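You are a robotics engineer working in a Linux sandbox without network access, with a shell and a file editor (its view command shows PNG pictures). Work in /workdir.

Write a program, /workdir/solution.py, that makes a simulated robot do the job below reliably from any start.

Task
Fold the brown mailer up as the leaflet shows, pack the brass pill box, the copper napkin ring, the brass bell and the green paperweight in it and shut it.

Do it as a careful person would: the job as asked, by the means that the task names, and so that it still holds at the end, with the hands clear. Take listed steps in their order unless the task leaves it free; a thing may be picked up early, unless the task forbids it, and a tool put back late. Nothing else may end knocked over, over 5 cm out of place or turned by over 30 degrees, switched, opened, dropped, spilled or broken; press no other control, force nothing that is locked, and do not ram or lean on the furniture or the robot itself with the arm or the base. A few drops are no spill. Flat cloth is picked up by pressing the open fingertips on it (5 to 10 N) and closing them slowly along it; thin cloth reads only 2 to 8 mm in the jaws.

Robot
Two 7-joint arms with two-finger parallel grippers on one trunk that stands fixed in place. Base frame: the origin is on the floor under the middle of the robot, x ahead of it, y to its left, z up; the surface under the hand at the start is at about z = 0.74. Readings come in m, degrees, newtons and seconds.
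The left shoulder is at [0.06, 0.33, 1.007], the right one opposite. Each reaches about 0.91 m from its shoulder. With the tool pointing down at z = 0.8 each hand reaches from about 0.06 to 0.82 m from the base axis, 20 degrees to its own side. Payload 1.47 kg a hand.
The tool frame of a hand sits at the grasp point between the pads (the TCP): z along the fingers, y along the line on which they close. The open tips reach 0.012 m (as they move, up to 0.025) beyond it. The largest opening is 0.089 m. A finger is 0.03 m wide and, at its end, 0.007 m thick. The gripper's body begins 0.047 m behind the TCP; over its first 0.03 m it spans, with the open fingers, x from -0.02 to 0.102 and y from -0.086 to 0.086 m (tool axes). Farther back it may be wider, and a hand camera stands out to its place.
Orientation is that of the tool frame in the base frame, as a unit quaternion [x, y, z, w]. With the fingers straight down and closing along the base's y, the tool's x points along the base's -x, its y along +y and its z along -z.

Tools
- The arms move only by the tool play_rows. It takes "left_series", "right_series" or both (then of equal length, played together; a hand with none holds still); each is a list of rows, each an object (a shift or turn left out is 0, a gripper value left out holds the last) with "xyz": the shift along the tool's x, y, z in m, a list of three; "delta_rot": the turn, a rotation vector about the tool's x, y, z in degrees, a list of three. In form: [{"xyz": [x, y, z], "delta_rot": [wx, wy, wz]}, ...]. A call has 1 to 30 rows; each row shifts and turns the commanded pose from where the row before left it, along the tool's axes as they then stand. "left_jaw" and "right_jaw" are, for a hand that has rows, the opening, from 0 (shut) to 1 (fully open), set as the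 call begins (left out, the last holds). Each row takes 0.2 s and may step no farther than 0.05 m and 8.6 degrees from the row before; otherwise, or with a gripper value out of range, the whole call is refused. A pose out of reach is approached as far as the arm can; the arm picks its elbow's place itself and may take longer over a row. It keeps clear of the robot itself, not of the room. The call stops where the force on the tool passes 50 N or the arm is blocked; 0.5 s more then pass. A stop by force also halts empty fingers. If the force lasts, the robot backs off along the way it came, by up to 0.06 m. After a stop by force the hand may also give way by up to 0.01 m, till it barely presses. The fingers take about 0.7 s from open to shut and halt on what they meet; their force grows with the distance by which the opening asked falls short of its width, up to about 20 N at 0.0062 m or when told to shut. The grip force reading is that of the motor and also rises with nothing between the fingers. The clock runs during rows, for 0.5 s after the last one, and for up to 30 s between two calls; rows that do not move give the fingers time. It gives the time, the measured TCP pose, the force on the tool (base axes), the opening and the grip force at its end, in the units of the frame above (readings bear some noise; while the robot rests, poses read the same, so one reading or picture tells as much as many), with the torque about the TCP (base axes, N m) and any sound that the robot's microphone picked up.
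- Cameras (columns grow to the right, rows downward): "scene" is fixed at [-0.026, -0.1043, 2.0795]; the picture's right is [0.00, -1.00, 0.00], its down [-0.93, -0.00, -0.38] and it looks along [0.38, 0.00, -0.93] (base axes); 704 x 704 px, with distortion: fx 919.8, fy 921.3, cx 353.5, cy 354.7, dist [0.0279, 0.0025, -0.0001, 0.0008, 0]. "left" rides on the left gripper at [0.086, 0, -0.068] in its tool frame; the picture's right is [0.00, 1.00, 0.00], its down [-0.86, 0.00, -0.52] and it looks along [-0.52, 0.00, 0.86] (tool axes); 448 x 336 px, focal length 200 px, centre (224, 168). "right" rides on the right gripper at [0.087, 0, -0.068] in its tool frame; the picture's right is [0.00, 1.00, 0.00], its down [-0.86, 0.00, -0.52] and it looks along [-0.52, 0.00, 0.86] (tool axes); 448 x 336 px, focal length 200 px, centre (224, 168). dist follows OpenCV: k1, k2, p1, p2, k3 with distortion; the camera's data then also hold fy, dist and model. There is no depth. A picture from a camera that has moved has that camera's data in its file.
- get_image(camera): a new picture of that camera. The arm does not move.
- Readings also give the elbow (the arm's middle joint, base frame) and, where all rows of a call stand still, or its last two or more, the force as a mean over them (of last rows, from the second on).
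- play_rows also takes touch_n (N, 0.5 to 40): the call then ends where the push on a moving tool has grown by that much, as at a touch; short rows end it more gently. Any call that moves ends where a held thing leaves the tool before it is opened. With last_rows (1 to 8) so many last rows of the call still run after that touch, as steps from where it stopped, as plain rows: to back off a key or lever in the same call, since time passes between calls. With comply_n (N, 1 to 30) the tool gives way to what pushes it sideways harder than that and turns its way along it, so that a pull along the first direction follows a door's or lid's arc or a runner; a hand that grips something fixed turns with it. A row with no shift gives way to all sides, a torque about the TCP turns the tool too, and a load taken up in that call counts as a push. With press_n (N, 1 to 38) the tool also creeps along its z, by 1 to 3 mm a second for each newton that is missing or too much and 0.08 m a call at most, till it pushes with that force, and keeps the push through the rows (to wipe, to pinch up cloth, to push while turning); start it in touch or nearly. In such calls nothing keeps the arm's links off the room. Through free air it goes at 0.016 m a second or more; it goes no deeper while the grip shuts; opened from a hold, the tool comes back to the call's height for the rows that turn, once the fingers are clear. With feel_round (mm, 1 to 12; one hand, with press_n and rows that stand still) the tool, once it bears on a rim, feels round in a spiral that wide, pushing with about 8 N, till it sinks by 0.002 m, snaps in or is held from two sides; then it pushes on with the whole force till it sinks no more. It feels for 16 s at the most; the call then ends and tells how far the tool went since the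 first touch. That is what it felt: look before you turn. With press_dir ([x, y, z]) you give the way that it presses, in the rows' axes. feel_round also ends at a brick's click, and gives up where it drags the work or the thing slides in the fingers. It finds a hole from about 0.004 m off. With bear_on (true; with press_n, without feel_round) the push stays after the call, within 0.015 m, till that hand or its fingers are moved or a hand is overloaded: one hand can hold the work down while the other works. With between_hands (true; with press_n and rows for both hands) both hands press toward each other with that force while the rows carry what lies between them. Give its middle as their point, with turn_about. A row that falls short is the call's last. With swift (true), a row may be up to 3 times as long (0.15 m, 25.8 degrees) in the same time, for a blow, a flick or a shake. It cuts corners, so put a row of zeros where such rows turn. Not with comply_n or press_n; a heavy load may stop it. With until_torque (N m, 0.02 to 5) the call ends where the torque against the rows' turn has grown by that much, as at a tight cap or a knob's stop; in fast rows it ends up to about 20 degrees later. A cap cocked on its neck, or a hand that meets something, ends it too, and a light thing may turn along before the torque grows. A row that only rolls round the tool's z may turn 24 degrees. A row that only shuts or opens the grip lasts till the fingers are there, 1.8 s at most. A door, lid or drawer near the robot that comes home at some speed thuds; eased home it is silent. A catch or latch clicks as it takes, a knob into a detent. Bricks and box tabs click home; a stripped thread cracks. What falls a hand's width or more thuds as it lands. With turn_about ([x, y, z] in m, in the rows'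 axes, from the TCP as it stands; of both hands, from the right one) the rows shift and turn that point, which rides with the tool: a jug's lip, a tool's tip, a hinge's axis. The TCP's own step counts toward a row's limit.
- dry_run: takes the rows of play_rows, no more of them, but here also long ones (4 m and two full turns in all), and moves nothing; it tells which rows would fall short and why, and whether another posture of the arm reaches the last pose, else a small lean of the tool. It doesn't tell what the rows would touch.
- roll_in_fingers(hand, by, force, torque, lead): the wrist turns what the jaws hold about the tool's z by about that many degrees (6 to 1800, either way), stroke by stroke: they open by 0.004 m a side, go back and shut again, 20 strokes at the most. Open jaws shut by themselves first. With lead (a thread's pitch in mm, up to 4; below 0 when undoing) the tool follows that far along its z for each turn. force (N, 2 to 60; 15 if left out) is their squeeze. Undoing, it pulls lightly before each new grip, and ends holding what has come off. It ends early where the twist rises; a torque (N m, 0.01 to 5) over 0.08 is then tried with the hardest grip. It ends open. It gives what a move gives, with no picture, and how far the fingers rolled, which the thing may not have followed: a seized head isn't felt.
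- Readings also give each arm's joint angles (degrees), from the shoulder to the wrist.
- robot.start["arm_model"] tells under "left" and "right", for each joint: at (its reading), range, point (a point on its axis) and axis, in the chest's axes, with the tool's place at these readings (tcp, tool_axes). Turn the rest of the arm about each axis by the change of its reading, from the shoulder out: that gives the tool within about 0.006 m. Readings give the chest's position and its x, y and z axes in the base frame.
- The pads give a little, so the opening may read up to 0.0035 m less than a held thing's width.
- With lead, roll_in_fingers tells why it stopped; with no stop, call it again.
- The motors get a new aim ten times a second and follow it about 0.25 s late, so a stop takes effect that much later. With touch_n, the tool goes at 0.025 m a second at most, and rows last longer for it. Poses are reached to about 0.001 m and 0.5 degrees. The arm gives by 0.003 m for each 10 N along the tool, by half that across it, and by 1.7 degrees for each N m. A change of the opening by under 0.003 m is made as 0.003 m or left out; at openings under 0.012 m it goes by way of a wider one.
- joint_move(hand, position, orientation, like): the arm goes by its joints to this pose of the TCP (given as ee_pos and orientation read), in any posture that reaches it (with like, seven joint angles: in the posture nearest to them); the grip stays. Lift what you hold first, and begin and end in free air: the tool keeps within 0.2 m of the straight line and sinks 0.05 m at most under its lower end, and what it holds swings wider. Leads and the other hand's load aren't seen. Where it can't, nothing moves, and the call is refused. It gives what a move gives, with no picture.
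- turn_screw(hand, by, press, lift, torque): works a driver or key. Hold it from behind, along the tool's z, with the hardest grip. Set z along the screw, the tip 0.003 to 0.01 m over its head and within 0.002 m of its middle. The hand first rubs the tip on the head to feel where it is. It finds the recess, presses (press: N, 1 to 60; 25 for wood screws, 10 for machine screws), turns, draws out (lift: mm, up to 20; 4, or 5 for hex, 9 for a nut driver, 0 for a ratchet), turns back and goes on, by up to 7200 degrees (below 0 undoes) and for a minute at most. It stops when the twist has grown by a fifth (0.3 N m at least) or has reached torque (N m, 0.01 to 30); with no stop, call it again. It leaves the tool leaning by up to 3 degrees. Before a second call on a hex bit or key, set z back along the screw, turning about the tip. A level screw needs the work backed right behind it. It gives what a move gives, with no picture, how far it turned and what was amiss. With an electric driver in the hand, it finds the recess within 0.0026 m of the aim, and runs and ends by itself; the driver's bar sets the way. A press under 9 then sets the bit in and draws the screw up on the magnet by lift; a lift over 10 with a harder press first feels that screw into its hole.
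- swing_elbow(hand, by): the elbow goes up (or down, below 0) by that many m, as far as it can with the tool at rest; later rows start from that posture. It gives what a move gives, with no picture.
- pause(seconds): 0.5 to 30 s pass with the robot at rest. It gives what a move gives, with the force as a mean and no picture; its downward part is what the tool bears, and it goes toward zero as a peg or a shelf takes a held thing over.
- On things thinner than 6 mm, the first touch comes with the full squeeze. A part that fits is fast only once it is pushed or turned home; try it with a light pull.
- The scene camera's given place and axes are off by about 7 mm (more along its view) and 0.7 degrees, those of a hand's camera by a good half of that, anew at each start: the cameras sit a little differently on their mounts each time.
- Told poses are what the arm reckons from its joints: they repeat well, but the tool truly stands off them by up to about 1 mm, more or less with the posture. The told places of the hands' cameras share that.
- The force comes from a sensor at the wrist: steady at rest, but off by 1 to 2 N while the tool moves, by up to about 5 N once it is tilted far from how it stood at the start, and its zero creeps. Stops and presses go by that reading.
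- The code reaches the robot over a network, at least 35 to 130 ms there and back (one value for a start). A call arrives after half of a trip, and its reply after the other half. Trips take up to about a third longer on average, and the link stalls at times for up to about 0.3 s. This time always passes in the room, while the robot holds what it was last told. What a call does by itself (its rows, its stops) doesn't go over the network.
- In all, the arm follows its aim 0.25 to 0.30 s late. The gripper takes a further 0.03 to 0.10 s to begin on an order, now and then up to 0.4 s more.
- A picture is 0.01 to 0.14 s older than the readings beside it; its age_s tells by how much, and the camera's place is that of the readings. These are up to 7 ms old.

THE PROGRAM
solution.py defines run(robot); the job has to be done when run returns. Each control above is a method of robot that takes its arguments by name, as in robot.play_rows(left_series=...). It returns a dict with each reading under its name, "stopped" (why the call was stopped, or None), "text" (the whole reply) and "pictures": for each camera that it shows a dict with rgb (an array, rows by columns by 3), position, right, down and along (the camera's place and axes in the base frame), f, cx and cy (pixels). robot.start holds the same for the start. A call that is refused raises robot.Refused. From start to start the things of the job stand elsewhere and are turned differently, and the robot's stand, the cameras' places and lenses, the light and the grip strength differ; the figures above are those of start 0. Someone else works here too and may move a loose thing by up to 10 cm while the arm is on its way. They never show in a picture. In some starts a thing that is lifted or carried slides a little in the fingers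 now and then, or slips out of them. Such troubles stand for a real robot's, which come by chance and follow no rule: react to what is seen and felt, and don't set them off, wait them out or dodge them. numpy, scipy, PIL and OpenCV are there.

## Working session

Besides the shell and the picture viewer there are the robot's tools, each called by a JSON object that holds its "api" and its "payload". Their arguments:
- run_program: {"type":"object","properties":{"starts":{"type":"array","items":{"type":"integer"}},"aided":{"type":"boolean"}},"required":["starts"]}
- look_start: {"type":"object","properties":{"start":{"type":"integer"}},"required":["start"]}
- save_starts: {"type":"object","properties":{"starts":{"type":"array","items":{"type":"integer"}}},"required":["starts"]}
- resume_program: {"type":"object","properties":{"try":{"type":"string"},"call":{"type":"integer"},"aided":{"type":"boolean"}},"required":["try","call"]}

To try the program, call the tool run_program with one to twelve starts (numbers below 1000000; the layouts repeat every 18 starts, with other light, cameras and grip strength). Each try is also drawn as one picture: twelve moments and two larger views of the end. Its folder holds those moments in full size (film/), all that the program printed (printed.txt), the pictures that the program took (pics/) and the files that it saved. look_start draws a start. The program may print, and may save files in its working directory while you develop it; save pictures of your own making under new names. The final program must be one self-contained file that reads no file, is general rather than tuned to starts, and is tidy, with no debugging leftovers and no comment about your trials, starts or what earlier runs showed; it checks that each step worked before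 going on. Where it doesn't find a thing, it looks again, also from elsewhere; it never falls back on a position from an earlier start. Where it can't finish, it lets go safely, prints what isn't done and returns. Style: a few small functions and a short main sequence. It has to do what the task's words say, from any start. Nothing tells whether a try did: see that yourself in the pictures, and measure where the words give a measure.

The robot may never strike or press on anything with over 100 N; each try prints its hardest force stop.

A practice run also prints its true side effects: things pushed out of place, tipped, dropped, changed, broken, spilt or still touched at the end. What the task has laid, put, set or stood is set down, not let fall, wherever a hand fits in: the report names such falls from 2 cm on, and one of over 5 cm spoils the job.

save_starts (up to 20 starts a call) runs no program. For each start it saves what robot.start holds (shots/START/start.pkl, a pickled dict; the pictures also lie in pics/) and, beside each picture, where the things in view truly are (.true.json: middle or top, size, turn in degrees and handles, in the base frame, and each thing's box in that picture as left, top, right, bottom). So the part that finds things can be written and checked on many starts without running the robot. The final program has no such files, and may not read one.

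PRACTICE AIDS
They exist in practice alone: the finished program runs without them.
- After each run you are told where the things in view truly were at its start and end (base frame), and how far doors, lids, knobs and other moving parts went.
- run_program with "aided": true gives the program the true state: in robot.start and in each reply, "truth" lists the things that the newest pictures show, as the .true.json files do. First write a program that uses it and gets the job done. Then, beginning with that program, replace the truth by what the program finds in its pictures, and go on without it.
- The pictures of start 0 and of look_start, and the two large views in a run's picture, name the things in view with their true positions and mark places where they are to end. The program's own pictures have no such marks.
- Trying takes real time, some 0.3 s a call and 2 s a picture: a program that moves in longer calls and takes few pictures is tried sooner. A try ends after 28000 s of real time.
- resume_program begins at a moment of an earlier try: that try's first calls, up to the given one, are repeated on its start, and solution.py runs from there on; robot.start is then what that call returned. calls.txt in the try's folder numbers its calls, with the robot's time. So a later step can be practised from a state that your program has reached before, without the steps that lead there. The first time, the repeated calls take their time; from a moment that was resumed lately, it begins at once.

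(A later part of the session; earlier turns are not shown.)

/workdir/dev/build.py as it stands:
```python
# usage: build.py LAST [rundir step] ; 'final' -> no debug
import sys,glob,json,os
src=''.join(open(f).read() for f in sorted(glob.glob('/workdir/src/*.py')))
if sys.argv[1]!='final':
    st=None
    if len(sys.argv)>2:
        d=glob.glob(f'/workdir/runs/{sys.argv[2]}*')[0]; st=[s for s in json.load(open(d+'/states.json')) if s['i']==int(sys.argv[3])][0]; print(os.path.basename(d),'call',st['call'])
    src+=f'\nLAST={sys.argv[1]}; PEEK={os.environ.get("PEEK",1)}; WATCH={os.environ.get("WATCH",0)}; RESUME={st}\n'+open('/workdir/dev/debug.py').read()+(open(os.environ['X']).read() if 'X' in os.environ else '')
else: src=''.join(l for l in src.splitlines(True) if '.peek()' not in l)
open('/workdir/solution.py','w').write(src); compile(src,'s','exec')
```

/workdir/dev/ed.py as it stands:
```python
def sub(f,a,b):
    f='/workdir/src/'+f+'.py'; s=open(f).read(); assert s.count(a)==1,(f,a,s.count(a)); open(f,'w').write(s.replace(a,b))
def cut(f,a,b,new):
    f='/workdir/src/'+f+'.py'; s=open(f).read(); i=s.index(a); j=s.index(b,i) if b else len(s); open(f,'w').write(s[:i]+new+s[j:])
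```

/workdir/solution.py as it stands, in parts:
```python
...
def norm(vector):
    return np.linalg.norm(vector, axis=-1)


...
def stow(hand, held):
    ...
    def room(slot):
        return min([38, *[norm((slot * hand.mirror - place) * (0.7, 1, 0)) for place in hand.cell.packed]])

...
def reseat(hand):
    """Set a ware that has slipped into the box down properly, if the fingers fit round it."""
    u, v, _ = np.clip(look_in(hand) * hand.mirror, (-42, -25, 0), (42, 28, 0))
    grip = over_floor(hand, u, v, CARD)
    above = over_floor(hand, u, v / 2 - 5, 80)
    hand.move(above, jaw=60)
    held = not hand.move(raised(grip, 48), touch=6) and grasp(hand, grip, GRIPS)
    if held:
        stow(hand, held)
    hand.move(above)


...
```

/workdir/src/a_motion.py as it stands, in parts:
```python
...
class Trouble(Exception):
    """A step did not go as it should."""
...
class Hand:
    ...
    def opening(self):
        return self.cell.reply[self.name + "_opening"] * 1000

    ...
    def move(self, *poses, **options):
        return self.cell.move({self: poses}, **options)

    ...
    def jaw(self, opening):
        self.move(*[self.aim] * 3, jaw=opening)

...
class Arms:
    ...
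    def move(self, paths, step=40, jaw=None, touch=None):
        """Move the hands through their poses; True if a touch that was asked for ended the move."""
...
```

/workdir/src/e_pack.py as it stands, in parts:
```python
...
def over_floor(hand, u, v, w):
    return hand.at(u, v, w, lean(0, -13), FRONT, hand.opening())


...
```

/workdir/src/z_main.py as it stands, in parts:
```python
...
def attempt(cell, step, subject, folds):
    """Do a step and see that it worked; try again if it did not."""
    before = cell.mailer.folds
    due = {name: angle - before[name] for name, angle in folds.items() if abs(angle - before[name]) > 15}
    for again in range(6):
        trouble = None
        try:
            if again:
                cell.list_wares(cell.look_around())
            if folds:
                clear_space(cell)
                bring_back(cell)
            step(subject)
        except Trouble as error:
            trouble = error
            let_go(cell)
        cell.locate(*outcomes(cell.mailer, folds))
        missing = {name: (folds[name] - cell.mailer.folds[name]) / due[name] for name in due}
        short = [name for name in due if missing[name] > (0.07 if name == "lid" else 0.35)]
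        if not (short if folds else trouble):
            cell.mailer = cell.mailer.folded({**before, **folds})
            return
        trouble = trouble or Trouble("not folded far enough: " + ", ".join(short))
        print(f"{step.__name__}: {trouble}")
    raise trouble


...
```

{"api": "run_program", "payload": {"starts": [50,51,52,53,60,65], "aided": true}}

```text
start 50: the program ran to its end; ended at 840 s after 527 calls; force stops 0; side effects: none; picture: runs/101_start50/film.png
truly, at the start (base frame, m): brown mailer middle [0.409, -0.005, 0.741], turned -90.0 degrees; brass pill box middle [0.638, 0.195, 0.751], turned 88.0 degrees; brown mailer inside top [0.413, -0.005, 0.743], turned -90.0 degrees; copper napkin ring middle [0.369, 0.322, 0.753], turned -49.0 degrees; brass bell middle [0.583, -0.387, 0.756], turned -3.0 degrees; green paperweight middle [0.589, -0.281, 0.749], turned -90.0 degrees; brown mailer left inner wall middle [0.408, 0.182, 0.741], turned to 0.0 degrees (shut 90.0, open 0.0); brown mailer left wall top middle [0.408, 0.15, 0.741], turned to 0.0 degrees (shut 90.0, open 0.0); brown mailer left back ear middle [0.495, 0.112, 0.741], turned to 0.0 degrees (shut 90.0, open 0.0); brown mailer left outer wall middle [0.409, 0.117, 0.741], turned to -0.0 degrees (shut 90.0, open 0.0); brown mailer left lid wing middle [0.584, 0.1, 0.741], turned to 0.0 degrees (shut 90.0, open 0.0); brown mailer right wall top middle [0.411, -0.16, 0.741], turned to 0.0 degrees (shut 90.0, open 0.0); brown mailer right inner wall middle [0.411, -0.192, 0.741], turned to 0.0 degrees (shut 90.0, open 0.0); brown mailer right outer wall middle [0.41, -0.128, 0.741], turned to -0.0 degrees (shut 90.0, open 0.0); brown mailer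 right back ear middle [0.497, -0.12, 0.741], turned to 0.0 degrees (shut 90.0, open 0.0); brown mailer left front ear middle [0.322, 0.11, 0.741], turned to -0.0 degrees (shut 90.0, open 0.0)
truly, at the end (base frame, m): brown mailer middle [0.511, 0.001, 0.741], turned -87.0 degrees; brown mailer left wall top middle [0.506, 0.091, 0.8], turned to 88.5 degrees (shut 90.0, open 0.0); brown mailer right wall top middle [0.515, -0.089, 0.8], turned to 87.1 degrees (shut 90.0, open 0.0); brown mailer left outer wall middle [0.506, 0.095, 0.771], turned to 89.5 degrees (shut 90.0, open 0.0); brown mailer left lid wing middle [0.507, 0.083, 0.776], turned to 90.7 degrees (shut 90.0, open 0.0); brown mailer left inner wall middle [0.506, 0.088, 0.771], turned to 90.8 degrees (shut 90.0, open 0.0); brown mailer right outer wall middle [0.515, -0.092, 0.771], turned to 89.5 degrees (shut 90.0, open 0.0); brown mailer right lid wing middle [0.515, -0.08, 0.776], turned to 90.5 degrees (shut 90.0, open 0.0); brown mailer right inner wall middle [0.515, -0.085, 0.771], turned to 92.1 degrees (shut 90.0, open 0.0); brown mailer lid middle [0.511, 0.001, 0.797], turned to 91.0 degrees (shut 90.0, open 0.0); brown mailer front wall middle [0.451, -0.002, 0.77], turned to 89.1 degrees (shut 90.0, open 0.0); brown mailer tuck flap middle [0.454, -0.001, 0.769], turned to 88.6 degrees (shut 90.0, open 0.0); brown mailer back wall middle [0.569, 0.004, 0.771], turned to 91.3 degrees (shut 90.0, open 0.0); leaflet middle [0.812, -0.331, 0.873], turned -97.0 degrees
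truly, parts that move: brown mailer left inner wall turns from 90 (shut) to 0 (open) degrees: 0 at the start, 0 to 108.9 on the way, 90.8 at the end; brown mailer left wall top turns from 90 (shut) to 0 (open) degrees: 0 at the start, 0 to 99.4 on the way, 88.5 at the end; brown mailer left back ear turns from 90 (shut) to 0 (open) degrees: 0 at the start, 0 to 169.5 on the way, 89.5 at the end; brown mailer left outer wall turns from 90 (shut) to 0 (open) degrees: -0 at the start, -0 to 90.4 on the way, 89.5 at the end; brown mailer left lid wing turns from 90 (shut) to 0 (open) degrees: 0 at the start, -4.2 to 172 on the way, 90.7 at the end; brown mailer right wall top turns from 90 (shut) to 0 (open) degrees: 0 at the start, -0.1 to 88 on the way, 87.1 at the end; brown mailer right inner wall turns from 90 (shut) to 0 (open) degrees: 0 at the start, 0 to 110.3 on the way, 92.1 at the end; brown mailer right outer wall turns from 90 (shut) to 0 (open) degrees: -0 at the start, -0 to 90.5 on the way, 89.5 at the end
pack_one: a ware slipped out of the fingers
ok up to 19 t 839.8

start 51: the program ran to its end; ended at 1161 s after 727 calls; force stops 0; side effects: none; picture: runs/101_start51/film.png
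truly, at the start (base frame, m): brown mailer middle [0.62, 0.057, 0.741], turned 135.0 degrees; brass pill box middle [0.683, 0.246, 0.751], turned -56.0 degrees; brown mailer inside top [0.617, 0.054, 0.743], turned 135.0 degrees; copper napkin ring middle [0.443, 0.297, 0.753], turned -7.0 degrees; brass bell middle [0.672, -0.246, 0.756], turned 26.0 degrees; green paperweight middle [0.522, -0.268, 0.749], turned -24.0 degrees; brown mailer tuck flap middle [0.439, -0.126, 0.741], turned to -0.0 degrees (shut 90.0, open 0.0); brown mailer right inner wall middle [0.487, 0.188, 0.741], turned to 0.0 degrees (shut 90.0, open 0.0); brown mailer right wall top middle [0.51, 0.166, 0.741], turned to 0.0 degrees (shut 90.0, open 0.0); brown mailer right back ear middle [0.476, 0.077, 0.741], turned to 0.0 degrees (shut 90.0, open 0.0); brown mailer right outer wall middle [0.533, 0.143, 0.741], turned to -0.0 degrees (shut 90.0, open 0.0); brown mailer lid middle [0.497, -0.067, 0.741], turned to -0.0 degrees (shut 90.0, open 0.0); brown mailer left lid wing middle [0.57, -0.141, 0.741], turned to 0.0 degrees (shut 90.0, open 0.0); brown mailer right lid wing middle [0.423, 0.005, 0.741], turned to 0.0 degrees (shut 90.0, open 0.0); brown mailer right front ear middle [0.598, 0.2, 0.741], turned to -0.0 degrees (shut 90.0, open 0.0); brown mailer back wall middle [0.558, -0.006, 0.741], turned to -0.0 degrees (shut 90.0, open 0.0)
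truly, at the end (base frame, m): brown mailer left wall top middle [0.508, 0.093, 0.799], turned to 92.9 degrees (shut 90.0, open 0.0); brown mailer right wall top middle [0.516, -0.088, 0.8], turned to 86.8 degrees (shut 90.0, open 0.0); brown mailer left outer wall middle [0.508, 0.096, 0.771], turned to 89.5 degrees (shut 90.0, open 0.0); brown mailer left lid wing middle [0.509, 0.084, 0.776], turned to 90.4 degrees (shut 90.0, open 0.0); brown mailer left inner wall middle [0.509, 0.089, 0.771], turned to 86.4 degrees (shut 90.0, open 0.0); brown mailer right outer wall middle [0.516, -0.091, 0.771], turned to 89.5 degrees (shut 90.0, open 0.0); brown mailer right lid wing middle [0.515, -0.08, 0.776], turned to 88.9 degrees (shut 90.0, open 0.0); brown mailer right inner wall middle [0.516, -0.084, 0.771], turned to 92.5 degrees (shut 90.0, open 0.0); brown mailer lid middle [0.512, 0.003, 0.797], turned to 90.8 degrees (shut 90.0, open 0.0); brown mailer front wall middle [0.453, 0.0, 0.77], turned to 89.1 degrees (shut 90.0, open 0.0); leaflet middle [0.859, -0.322, 0.873], turned -95.0 degrees
truly, parts that move: brown mailer tuck flap turns from 90 (shut) to 0 (open) degrees: -0 at the start, -0.8 to 116.4 on the way, 88.8 at the end; brown mailer right inner wall turns from 90 (shut) to 0 (open) degrees: 0 at the start, 0 to 109.8 on the way, 92.5 at the end; brown mailer right wall top turns from 90 (shut) to 0 (open) degrees: 0 at the start, -0.1 to 90.1 on the way, 86.8 at the end; brown mailer right back ear turns from 90 (shut) to 0 (open) degrees: 0 at the start, 0 to 168.3 on the way, 89.5 at the end; brown mailer right outer wall turns from 90 (shut) to 0 (open) degrees: -0 at the start, -0.2 to 90.3 on the way, 89.5 at the end; brown mailer lid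 turns from 90 (shut) to 0 (open) degrees: -0 at the start, -1.9 to 90.8 on the way, 90.8 at the end; brown mailer left lid wing turns from 90 (shut) to 0 (open) degrees: 0 at the start, -4.1 to 172 on the way, 90.4 at the end; brown mailer right lid wing turns from 90 (shut) to 0 (open) degrees: 0 at the start, -6.8 to 172 on the way, 88.9 at the end
clear_space: a ware slipped out of the fingers
pack_one: a ware slipped out of the fingers
pack_one: a ware slipped out of the fingers
pack_one: a ware slipped out of the fingers
ok up to 19 t 1160.6

start 52: the program ran to its end; ended at 859 s after 557 calls; force stops 0; side effects: none; picture: runs/101_start52/film.png
truly, at the start (base frame, m): brown mailer middle [0.629, -0.071, 0.741], turned 14.0 degrees; brass pill box middle [0.548, 0.292, 0.751], turned 102.0 degrees; brown mailer inside top [0.628, -0.067, 0.743], turned 14.0 degrees; copper napkin ring middle [0.478, 0.223, 0.753], turned 103.0 degrees; brass bell middle [0.72, -0.236, 0.756], turned 151.0 degrees; green paperweight middle [0.541, -0.31, 0.749], turned 168.0 degrees; brown mailer left lid wing middle [0.487, 0.075, 0.741], turned to 0.0 degrees (shut 90.0, open 0.0); brown mailer left inner wall middle [0.447, -0.115, 0.741], turned to 0.0 degrees (shut 90.0, open 0.0); brown mailer tuck flap middle [0.568, 0.179, 0.741], turned to -0.0 degrees (shut 90.0, open 0.0); brown mailer left wall top middle [0.478, -0.108, 0.741], turned to 0.0 degrees (shut 90.0, open 0.0); brown mailer left back ear middle [0.495, -0.014, 0.741], turned to 0.0 degrees (shut 90.0, open 0.0); brown mailer lid middle [0.587, 0.099, 0.741], turned to -0.0 degrees (shut 90.0, open 0.0); brown mailer left front ear middle [0.536, -0.183, 0.741],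 turned to -0.0 degrees (shut 90.0, open 0.0); brown mailer left outer wall middle [0.51, -0.1, 0.741], turned to -0.0 degrees (shut 90.0, open 0.0); brown mailer back wall middle [0.608, 0.015, 0.741], turned to -0.0 degrees (shut 90.0, open 0.0); brown mailer right lid wing middle [0.687, 0.124, 0.741], turned to 0.0 degrees (shut 90.0, open 0.0)
truly, at the end (base frame, m): brown mailer middle [0.525, 0.003, 0.741], turned -87.0 degrees; brown mailer left wall top middle [0.52, 0.093, 0.8], turned to 87.9 degrees (shut 90.0, open 0.0); brown mailer right wall top middle [0.53, -0.087, 0.8], turned to 84.6 degrees (shut 90.0, open 0.0); brown mailer left lid wing middle [0.52, 0.084, 0.777], turned to 92.6 degrees (shut 90.0, open 0.0); brown mailer left outer wall middle [0.52, 0.096, 0.771], turned to 89.5 degrees (shut 90.0, open 0.0); brown mailer right lid wing middle [0.529, -0.079, 0.777], turned to 90.4 degrees (shut 90.0, open 0.0); brown mailer left inner wall middle [0.521, 0.089, 0.771], turned to 91.4 degrees (shut 90.0, open 0.0); brown mailer right outer wall middle [0.53, -0.091, 0.771], turned to 89.5 degrees (shut 90.0, open 0.0); brown mailer right inner wall middle [0.53, -0.084, 0.772], turned to 94.6 degrees (shut 90.0, open 0.0); brown mailer lid middle [0.525, 0.003, 0.799], turned to 89.5 degrees (shut 90.0, open 0.0); brown mailer tuck flap middle [0.469, 0.0, 0.772], turned to 90.1 degrees (shut 90.0, open 0.0); brown mailer front wall middle [0.466, 0.0, 0.77], turned to 89.1 degrees (shut 90.0, open 0.0); brown mailer back wall middle [0.583, 0.006, 0.771], turned to 91.2 degrees (shut 90.0, open 0.0)
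truly, parts that move: brown mailer left lid wing turns from 90 (shut) to 0 (open) degrees: 0 at the start, -4.2 to 172 on the way, 92.6 at the end; brown mailer left inner wall turns from 90 (shut) to 0 (open) degrees: 0 at the start, 0 to 108.6 on the way, 91.4 at the end; brown mailer tuck flap turns from 90 (shut) to 0 (open) degrees: -0 at the start, -1 to 114.3 on the way, 90.1 at the end; brown mailer left wall top turns from 90 (shut) to 0 (open) degrees: 0 at the start, 0 to 99.5 on the way, 87.9 at the end; brown mailer left back ear turns from 90 (shut) to 0 (open) degrees: 0 at the start, 0 to 166.8 on the way, 89.5 at the end; brown mailer lid turns from 90 (shut) to 0 (open) degrees: -0 at the start, -2 to 89.5 on the way, 89.5 at the end; brown mailer left front ear turns from 90 (shut) to 0 (open) degrees: -0 at the start, -0.1 to 172 on the way, 89.5 at the end; brown mailer left outer wall turns from 90 (shut) to 0 (open) degrees: -0 at the start, -0 to 90.4 on the way, 89.5 at the end
ok up to 19 t 858.8

start 53: the program ran to its end; ended at 1119 s after 709 calls; force stops 0; side effects: none; picture: runs/101_start53/film.png
truly, at the start (base frame, m): brown mailer middle [0.475, -0.036, 0.741], turned -85.0 degrees; brass pill box middle [0.407, 0.306, 0.751], turned 72.0 degrees; brown mailer inside top [0.479, -0.036, 0.743], turned -85.0 degrees; copper napkin ring middle [0.607, 0.298, 0.753], turned 92.0 degrees; brass bell middle [0.394, -0.298, 0.756], turned -61.0 degrees; green paperweight middle [0.634, -0.183, 0.749], turned 23.0 degrees; brown mailer left inner wall middle [0.459, 0.15, 0.741], turned to 0.0 degrees (shut 90.0, open 0.0); brown mailer left wall top middle [0.461, 0.118, 0.741], turned to 0.0 degrees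 (shut 90.0, open 0.0); brown mailer left outer wall middle [0.464, 0.086, 0.741], turned to -0.0 degrees (shut 90.0, open 0.0); brown mailer left front ear middle [0.378, 0.072, 0.741], turned to -0.0 degrees (shut 90.0, open 0.0); brown mailer left back ear middle [0.551, 0.087, 0.741], turned to 0.0 degrees (shut 90.0, open 0.0); brown mailer right front ear middle [0.398, -0.16, 0.741], turned to -0.0 degrees (shut 90.0, open 0.0); brown mailer right wall top middle [0.488, -0.191, 0.741], turned to 0.0 degrees (shut 90.0, open 0.0); brown mailer right inner wall middle [0.491, -0.222, 0.741], turned to 0.0 degrees (shut 90.0, open 0.0); brown mailer right outer wall middle [0.485, -0.159, 0.741], turned to -0.0 degrees (shut 90.0, open 0.0); brown mailer front wall middle [0.387, -0.044, 0.741], turned to 0.0 degrees (shut 90.0, open 0.0)
truly, at the end (base frame, m): brown mailer middle [0.499, 0.003, 0.741], turned -91.0 degrees; brown mailer right wall top middle [0.497, -0.088, 0.8], turned to 89.0 degrees (shut 90.0, open 0.0); brown mailer left wall top middle [0.501, 0.093, 0.799], turned to 90.8 degrees (shut 90.0, open 0.0); brown mailer left lid wing middle [0.5, 0.085, 0.778], turned to 90.3 degrees (shut 90.0, open 0.0); brown mailer right lid wing middle [0.497, -0.079, 0.778], turned to 90.7 degrees (shut 90.0, open 0.0); brown mailer right outer wall middle [0.497, -0.091, 0.771], turned to 89.5 degrees (shut 90.0, open 0.0); brown mailer left outer wall middle [0.501, 0.096, 0.771], turned to 89.5 degrees (shut 90.0, open 0.0); brown mailer right inner wall middle [0.497, -0.084, 0.771], turned to 90.3 degrees (shut 90.0, open 0.0); brown mailer left inner wall middle [0.501, 0.089, 0.771], turned to 88.5 degrees (shut 90.0, open 0.0); brown mailer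 lid middle [0.499, 0.003, 0.799], turned to 89.0 degrees (shut 90.0, open 0.0); brown mailer tuck flap middle [0.443, 0.004, 0.773], turned to 90.5 degrees (shut 90.0, open 0.0); brown mailer front wall middle [0.44, 0.004, 0.77], turned to 89.1 degrees (shut 90.0, open 0.0); brown mailer back wall middle [0.558, 0.001, 0.771], turned to 91.3 degrees (shut 90.0, open 0.0); leaflet middle [0.83, -0.317, 0.873], turned -93.0 degrees
truly, parts that move: brown mailer left inner wall turns from 90 (shut) to 0 (open) degrees: 0 at the start, 0 to 106.5 on the way, 88.5 at the end; brown mailer left wall top turns from 90 (shut) to 0 (open) degrees: 0 at the start, 0 to 99.5 on the way, 90.8 at the end; brown mailer left outer wall turns from 90 (shut) to 0 (open) degrees: -0 at the start, -0 to 90.4 on the way, 89.5 at the end; brown mailer left front ear turns from 90 (shut) to 0 (open) degrees: -0 at the start, -0 to 172 on the way, 89.5 at the end; brown mailer left back ear turns from 90 (shut) to 0 (open) degrees: 0 at the start, 0 to 169.4 on the way, 89.5 at the end; brown mailer right front ear turns from 90 (shut) to 0 (open) degrees: -0 at the start, -0 to 172 on the way, 89.5 at the end; brown mailer right wall top turns from 90 (shut) to 0 (open) degrees: 0 at the start, -0.6 to 89.1 on the way, 89 at the end; brown mailer right inner wall turns from 90 (shut) to 0 (open) degrees: 0 at the start, 0 to 110 on the way, 90.3 at the end
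clear_space: a ware slipped out of the fingers
pack_one: a ware slipped out of the fingers
pack_one: a ware slipped out of the fingers
pack_one: a ware slipped out of the fingers
ok up to 19 t 1118.6

start 60: the program ran to its end; ended at 788 s after 524 calls; force stops 0; side effects: none; picture: runs/101_start60/film.png
truly, at the start (base frame, m): brown mailer middle [0.47, -0.044, 0.741], turned -79.0 degrees; brass pill box middle [0.466, 0.224, 0.751], turned -125.0 degrees; brown mailer inside top [0.474, -0.043, 0.743], turned -79.0 degrees; copper napkin ring middle [0.555, 0.22, 0.753], turned -91.0 degrees; brass bell middle [0.437, -0.351, 0.756], turned 24.0 degrees; green paperweight middle [0.639, -0.302, 0.749], turned 136.0 degrees; brown mailer right front ear middle [0.408, -0.175, 0.741], turned to -0.0 degrees (shut 90.0, open 0.0); brown mailer right inner wall middle [0.507, -0.227, 0.741], turned to 0.0 degrees (shut 90.0, open 0.0); brown mailer right wall top middle [0.501, -0.196, 0.741], turned to 0.0 degrees (shut 90.0, open 0.0); brown mailer right outer wall middle [0.494, -0.164, 0.741], turned to -0.0 degrees (shut 90.0, open 0.0); brown mailer left front ear middle [0.362, 0.053, 0.741], turned to -0.0 degrees (shut 90.0, open 0.0); brown mailer left inner wall middle [0.433, 0.139, 0.741], turned to 0.0 degrees (shut 90.0, open 0.0); brown mailer left wall top middle [0.44, 0.108, 0.741], turned to 0.0 degrees (shut 90.0, open 0.0); brown mailer left outer wall middle [0.446, 0.076, 0.741], turned to -0.0 degrees (shut 90.0, open 0.0); brown mailer right back ear middle [0.578, -0.141, 0.741], turned to 0.0 degrees (shut 90.0, open 0.0); brown mailer front wall middle [0.384, -0.061, 0.741], turned to 0.0 degrees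 (shut 90.0, open 0.0)
truly, at the end (base frame, m): brown mailer left wall top middle [0.511, 0.087, 0.8], turned to 86.5 degrees (shut 90.0, open 0.0); brown mailer right wall top middle [0.515, -0.094, 0.8], turned to 88.2 degrees (shut 90.0, open 0.0); brown mailer left outer wall middle [0.511, 0.09, 0.771], turned to 89.5 degrees (shut 90.0, open 0.0); brown mailer left lid wing middle [0.512, 0.078, 0.776], turned to 90.3 degrees (shut 90.0, open 0.0); brown mailer right outer wall middle [0.515, -0.097, 0.771], turned to 89.5 degrees (shut 90.0, open 0.0); brown mailer right lid wing middle [0.515, -0.085, 0.776], turned to 90.2 degrees (shut 90.0, open 0.0); brown mailer left inner wall middle [0.512, 0.083, 0.771], turned to 92.7 degrees (shut 90.0, open 0.0); brown mailer right inner wall middle [0.515, -0.09, 0.771], turned to 91.1 degrees (shut 90.0, open 0.0); brown mailer lid middle [0.514, -0.003, 0.797], turned to 91.0 degrees (shut 90.0, open 0.0); brown mailer front wall middle [0.454, -0.005, 0.77], turned to 89.2 degrees (shut 90.0, open 0.0); brown mailer tuck flap middle [0.457, -0.005, 0.769], turned to 88.5 degrees (shut 90.0, open 0.0); brown mailer back wall middle [0.572, -0.002, 0.771], turned to 91.2 degrees (shut 90.0, open 0.0); leaflet middle [0.866, -0.22, 0.873], turned -93.0 degrees
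truly, parts that move: brown mailer right front ear turns from 90 (shut) to 0 (open) degrees: -0 at the start, -0.1 to 171.9 on the way, 89.5 at the end; brown mailer right inner wall turns from 90 (shut) to 0 (open) degrees: 0 at the start, 0 to 106.6 on the way, 91.1 at the end; brown mailer right wall top turns from 90 (shut) to 0 (open) degrees: 0 at the start, -0.2 to 99.5 on the way, 88.2 at the end; brown mailer right outer wall turns from 90 (shut) to 0 (open) degrees: -0 at the start, -0.1 to 90.4 on the way, 89.5 at the end; brown mailer left front ear turns from 90 (shut) to 0 (open) degrees: -0 at the start, -0 to 172 on the way, 89.5 at the end; brown mailer left inner wall turns from 90 (shut) to 0 (open) degrees: 0 at the start, 0 to 109.3 on the way, 92.7 at the end; brown mailer left wall top turns from 90 (shut) to 0 (open) degrees: 0 at the start, 0 to 99.4 on the way, 86.5 at the end; brown mailer left outer wall turns from 90 (shut) to 0 (open) degrees: -0 at the start, -0 to 90.4 on the way, 89.5 at the end
ok up to 19 t 788.3

start 65: the program ran to its end; ended at 752 s after 478 calls; force stops 0; side effects: none; picture: runs/101_start65/film.png
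truly, at the start (base frame, m): brown mailer middle [0.367, 0.01, 0.741], turned -90.0 degrees; brass pill box middle [0.605, 0.221, 0.751], turned 147.0 degrees; brown mailer inside top [0.371, 0.01, 0.743], turned -90.0 degrees; copper napkin ring middle [0.496, 0.245, 0.753], turned -14.0 degrees; brass bell middle [0.344, -0.344, 0.756], turned 35.0 degrees; green paperweight middle [0.459, -0.334, 0.749], turned -57.0 degrees; brown mailer right inner wall middle [0.368, -0.177, 0.741], turned to 0.0 degrees (shut 90.0, open 0.0); brown mailer right wall top middle [0.368, -0.145, 0.741], turned to 0.0 degrees (shut 90.0, open 0.0); brown mailer right back ear middle [0.455, -0.106, 0.741], turned to 0.0 degrees (shut 90.0, open 0.0); brown mailer right outer wall middle [0.368, -0.113, 0.741], turned to -0.0 degrees (shut 90.0, open 0.0); brown mailer left back ear middle [0.453, 0.127, 0.741], turned to 0.0 degrees (shut 90.0, open 0.0); brown mailer left outer wall middle [0.366, 0.132, 0.741], turned to -0.0 degrees (shut 90.0, open 0.0); brown mailer left wall top middle [0.366, 0.165, 0.741], turned to 0.0 degrees (shut 90.0, open 0.0); brown mailer left inner wall middle [0.366, 0.197, 0.741], turned to 0.0 degrees (shut 90.0, open 0.0); brown mailer left lid wing middle [0.542, 0.114, 0.741], turned to 0.0 degrees (shut 90.0, open 0.0); brown mailer right lid wing middle [0.543, -0.092, 0.741], turned to 0.0 degrees (shut 90.0, open 0.0)
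truly, at the end (base frame, m): brown mailer left wall top middle [0.509, 0.089, 0.8], turned to 88.3 degrees (shut 90.0, open 0.0); brown mailer right wall top middle [0.515, -0.091, 0.8], turned to 88.5 degrees (shut 90.0, open 0.0); brown mailer left lid wing middle [0.508, 0.081, 0.778], turned to 90.8 degrees (shut 90.0, open 0.0); brown mailer left outer wall middle [0.509, 0.093, 0.771], turned to 89.5 degrees (shut 90.0, open 0.0); brown mailer right lid wing middle [0.514, -0.083, 0.778], turned to 90.6 degrees (shut 90.0, open 0.0); brown mailer left inner wall middle [0.509, 0.085, 0.771], turned to 91.0 degrees (shut 90.0, open 0.0); brown mailer right outer wall middle [0.516, -0.094, 0.771], turned to 89.5 degrees (shut 90.0, open 0.0); brown mailer right inner wall middle [0.515, -0.087, 0.771], turned to 90.7 degrees (shut 90.0, open 0.0); brown mailer lid middle [0.512, -0.001, 0.799], turned to 89.1 degrees (shut 90.0, open 0.0); brown mailer tuck flap middle [0.456, -0.003, 0.773], turned to 90.5 degrees (shut 90.0, open 0.0); brown mailer front wall middle [0.453, -0.003, 0.77], turned to 89.1 degrees (shut 90.0, open 0.0); brown mailer back wall middle [0.57, 0.001, 0.771], turned to 91.2 degrees (shut 90.0, open 0.0); leaflet middle [0.71, -0.345, 0.873], turned -92.0 degrees
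truly, parts that move: brown mailer right inner wall turns from 90 (shut) to 0 (open) degrees: 0 at the start, 0 to 109.7 on the way, 90.7 at the end; brown mailer right wall top turns from 90 (shut) to 0 (open) degrees: 0 at the start, -0.4 to 99.6 on the way, 88.5 at the end; brown mailer right back ear turns from 90 (shut) to 0 (open) degrees: 0 at the start, 0 to 167.5 on the way, 89.5 at the end; brown mailer right outer wall turns from 90 (shut) to 0 (open) degrees: -0 at the start, -0 to 90.4 on the way, 89.5 at the end; brown mailer left back ear turns from 90 (shut) to 0 (open) degrees: 0 at the start, 0 to 169.2 on the way, 89.5 at the end; brown mailer left outer wall turns from 90 (shut) to 0 (open) degrees: -0 at the start, -0 to 90.4 on the way, 89.5 at the end; brown mailer left wall top turns from 90 (shut) to 0 (open) degrees: 0 at the start, 0 to 99.5 on the way, 88.3 at the end; brown mailer left inner wall turns from 90 (shut) to 0 (open) degrees: 0 at the start, 0 to 99.6 on the way, 91 at the end
ok up to 19 t 752.3
```

```bash
cd /workdir; cat dev/T; dev/T 101 | cut -c1-220
```

```text
#!/bin/bash
# terse: troubles and last sight
for d in /workdir/runs/$1*; do echo "##### $(basename $d)"; awk '/^==/{s=$2} /TROUBLE|thud|REACH|REFUSED|passed|blocked|MOVED/{if($0!~/MOVED brown mailer/|| s!=10) print s":"$0}' $d/log.txt | sed 's/J\[[^]]*\]//g' | cut -c1-170; echo "drags $(( $(grep -c ' square_up ' $d/log.txt)/3 ))"; grep SEE $d/log.txt | tail -1 | sed 's/ [lr][fb]e=[^ ]*//g' | cut -c1-220; done
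##### 101_start50
14:  TROUBLE a ware slipped out of the fingers
drags 1
  SEE [510.8   0.6 740. ] -87.3 err [ 0.4 -0.2] -0.3 tilt 0 q1684/1685 fw=90/89 bw=92/91 l=90/91 tf=90/89 llw=92/91 low=90/90 lwt=89/88 liw=90/91 rlw=92/90 row=89/90 rwt=90/87 riw=90/92
##### 101_start51
1:  TROUBLE a ware slipped out of the fingers
14:  TROUBLE a ware slipped out of the fingers
14:  TROUBLE a ware slipped out of the fingers
14:  TROUBLE a ware slipped out of the fingers
drags 7
  SEE [512.2   2.4 740. ] -87.7 err [0.6 0.2] 0.3 tilt 0 q1482/1489 fw=90/89 bw=92/91 l=90/91 tf=90/89 llw=92/90 low=90/90 lwt=89/93 liw=90/86 rlw=92/89 row=90/90 rwt=89/87 riw=90/92
##### 101_start52
drags 5
  SEE [525.1   2.6 740. ] -87.2 err [0.4 0.1] -0.2 tilt 0 q1548/1550 fw=90/89 bw=92/91 l=90/90 tf=90/90 llw=92/93 low=90/90 lwt=89/88 liw=90/91 rlw=92/90 row=89/90 rwt=89/85 riw=90/95
##### 101_start53
1:  TROUBLE a ware slipped out of the fingers
12:  TROUBLE a ware slipped out of the fingers
12:  MOVED brown mailer [508.  -1. 742.] -> [499.  52. 742.] tilt 1 t 622.8 624.6
13:  MOVED brown mailer [498.  52. 742.] -> [498.  -2. 742.] tilt 0 t 681.6 683.5
13:  MOVED brass bell [526.  21. 760.] -> [527. -32. 760.] tilt 0 t 681.6 683.5
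14:  TROUBLE a ware slipped out of the fingers
15:  TROUBLE a ware slipped out of the fingers
drags 1
  SEE [499.2   3.4 740. ] -91.6 err [-0.4  0.2] -0.6 tilt 0 q1568/1569 fw=90/ bw=92/ l=90/ tf=90/ llw=92/90 low=90/90 lwt=90/91 liw=90/88 rlw=92/91 row=90/90 rwt=90/89 riw=90/90
##### 101_start60
drags 1
  SEE [513.1  -3.9 740. ] -89.3 err [0.9 0.1] -0.3 tilt 0 q1587/1587 fw=89/89 bw=92/91 l=90/91 tf=90/88 llw=92/90 low=90/90 lwt=90/86 liw=90/93 rlw=92/90 row=90/90 rwt=89/88 riw=90/91
##### 101_start65
7:  MOVED leaflet [0.703, -0.346, 0.873] [0.709, -0.344, 0.873] t 12.4 253.2
drags 1
  SEE [512.1  -1.7 740. ] -87.9 err [0.7 0.1] 0.1 tilt 0 q1738/1738 fw=89/89 bw=92/91 l=90/89 tf=90/90 llw=92/91 low=90/90 lwt=90/88 liw=90/91 rlw=92/91 row=90/90 rwt=90/88 riw=90/91
```

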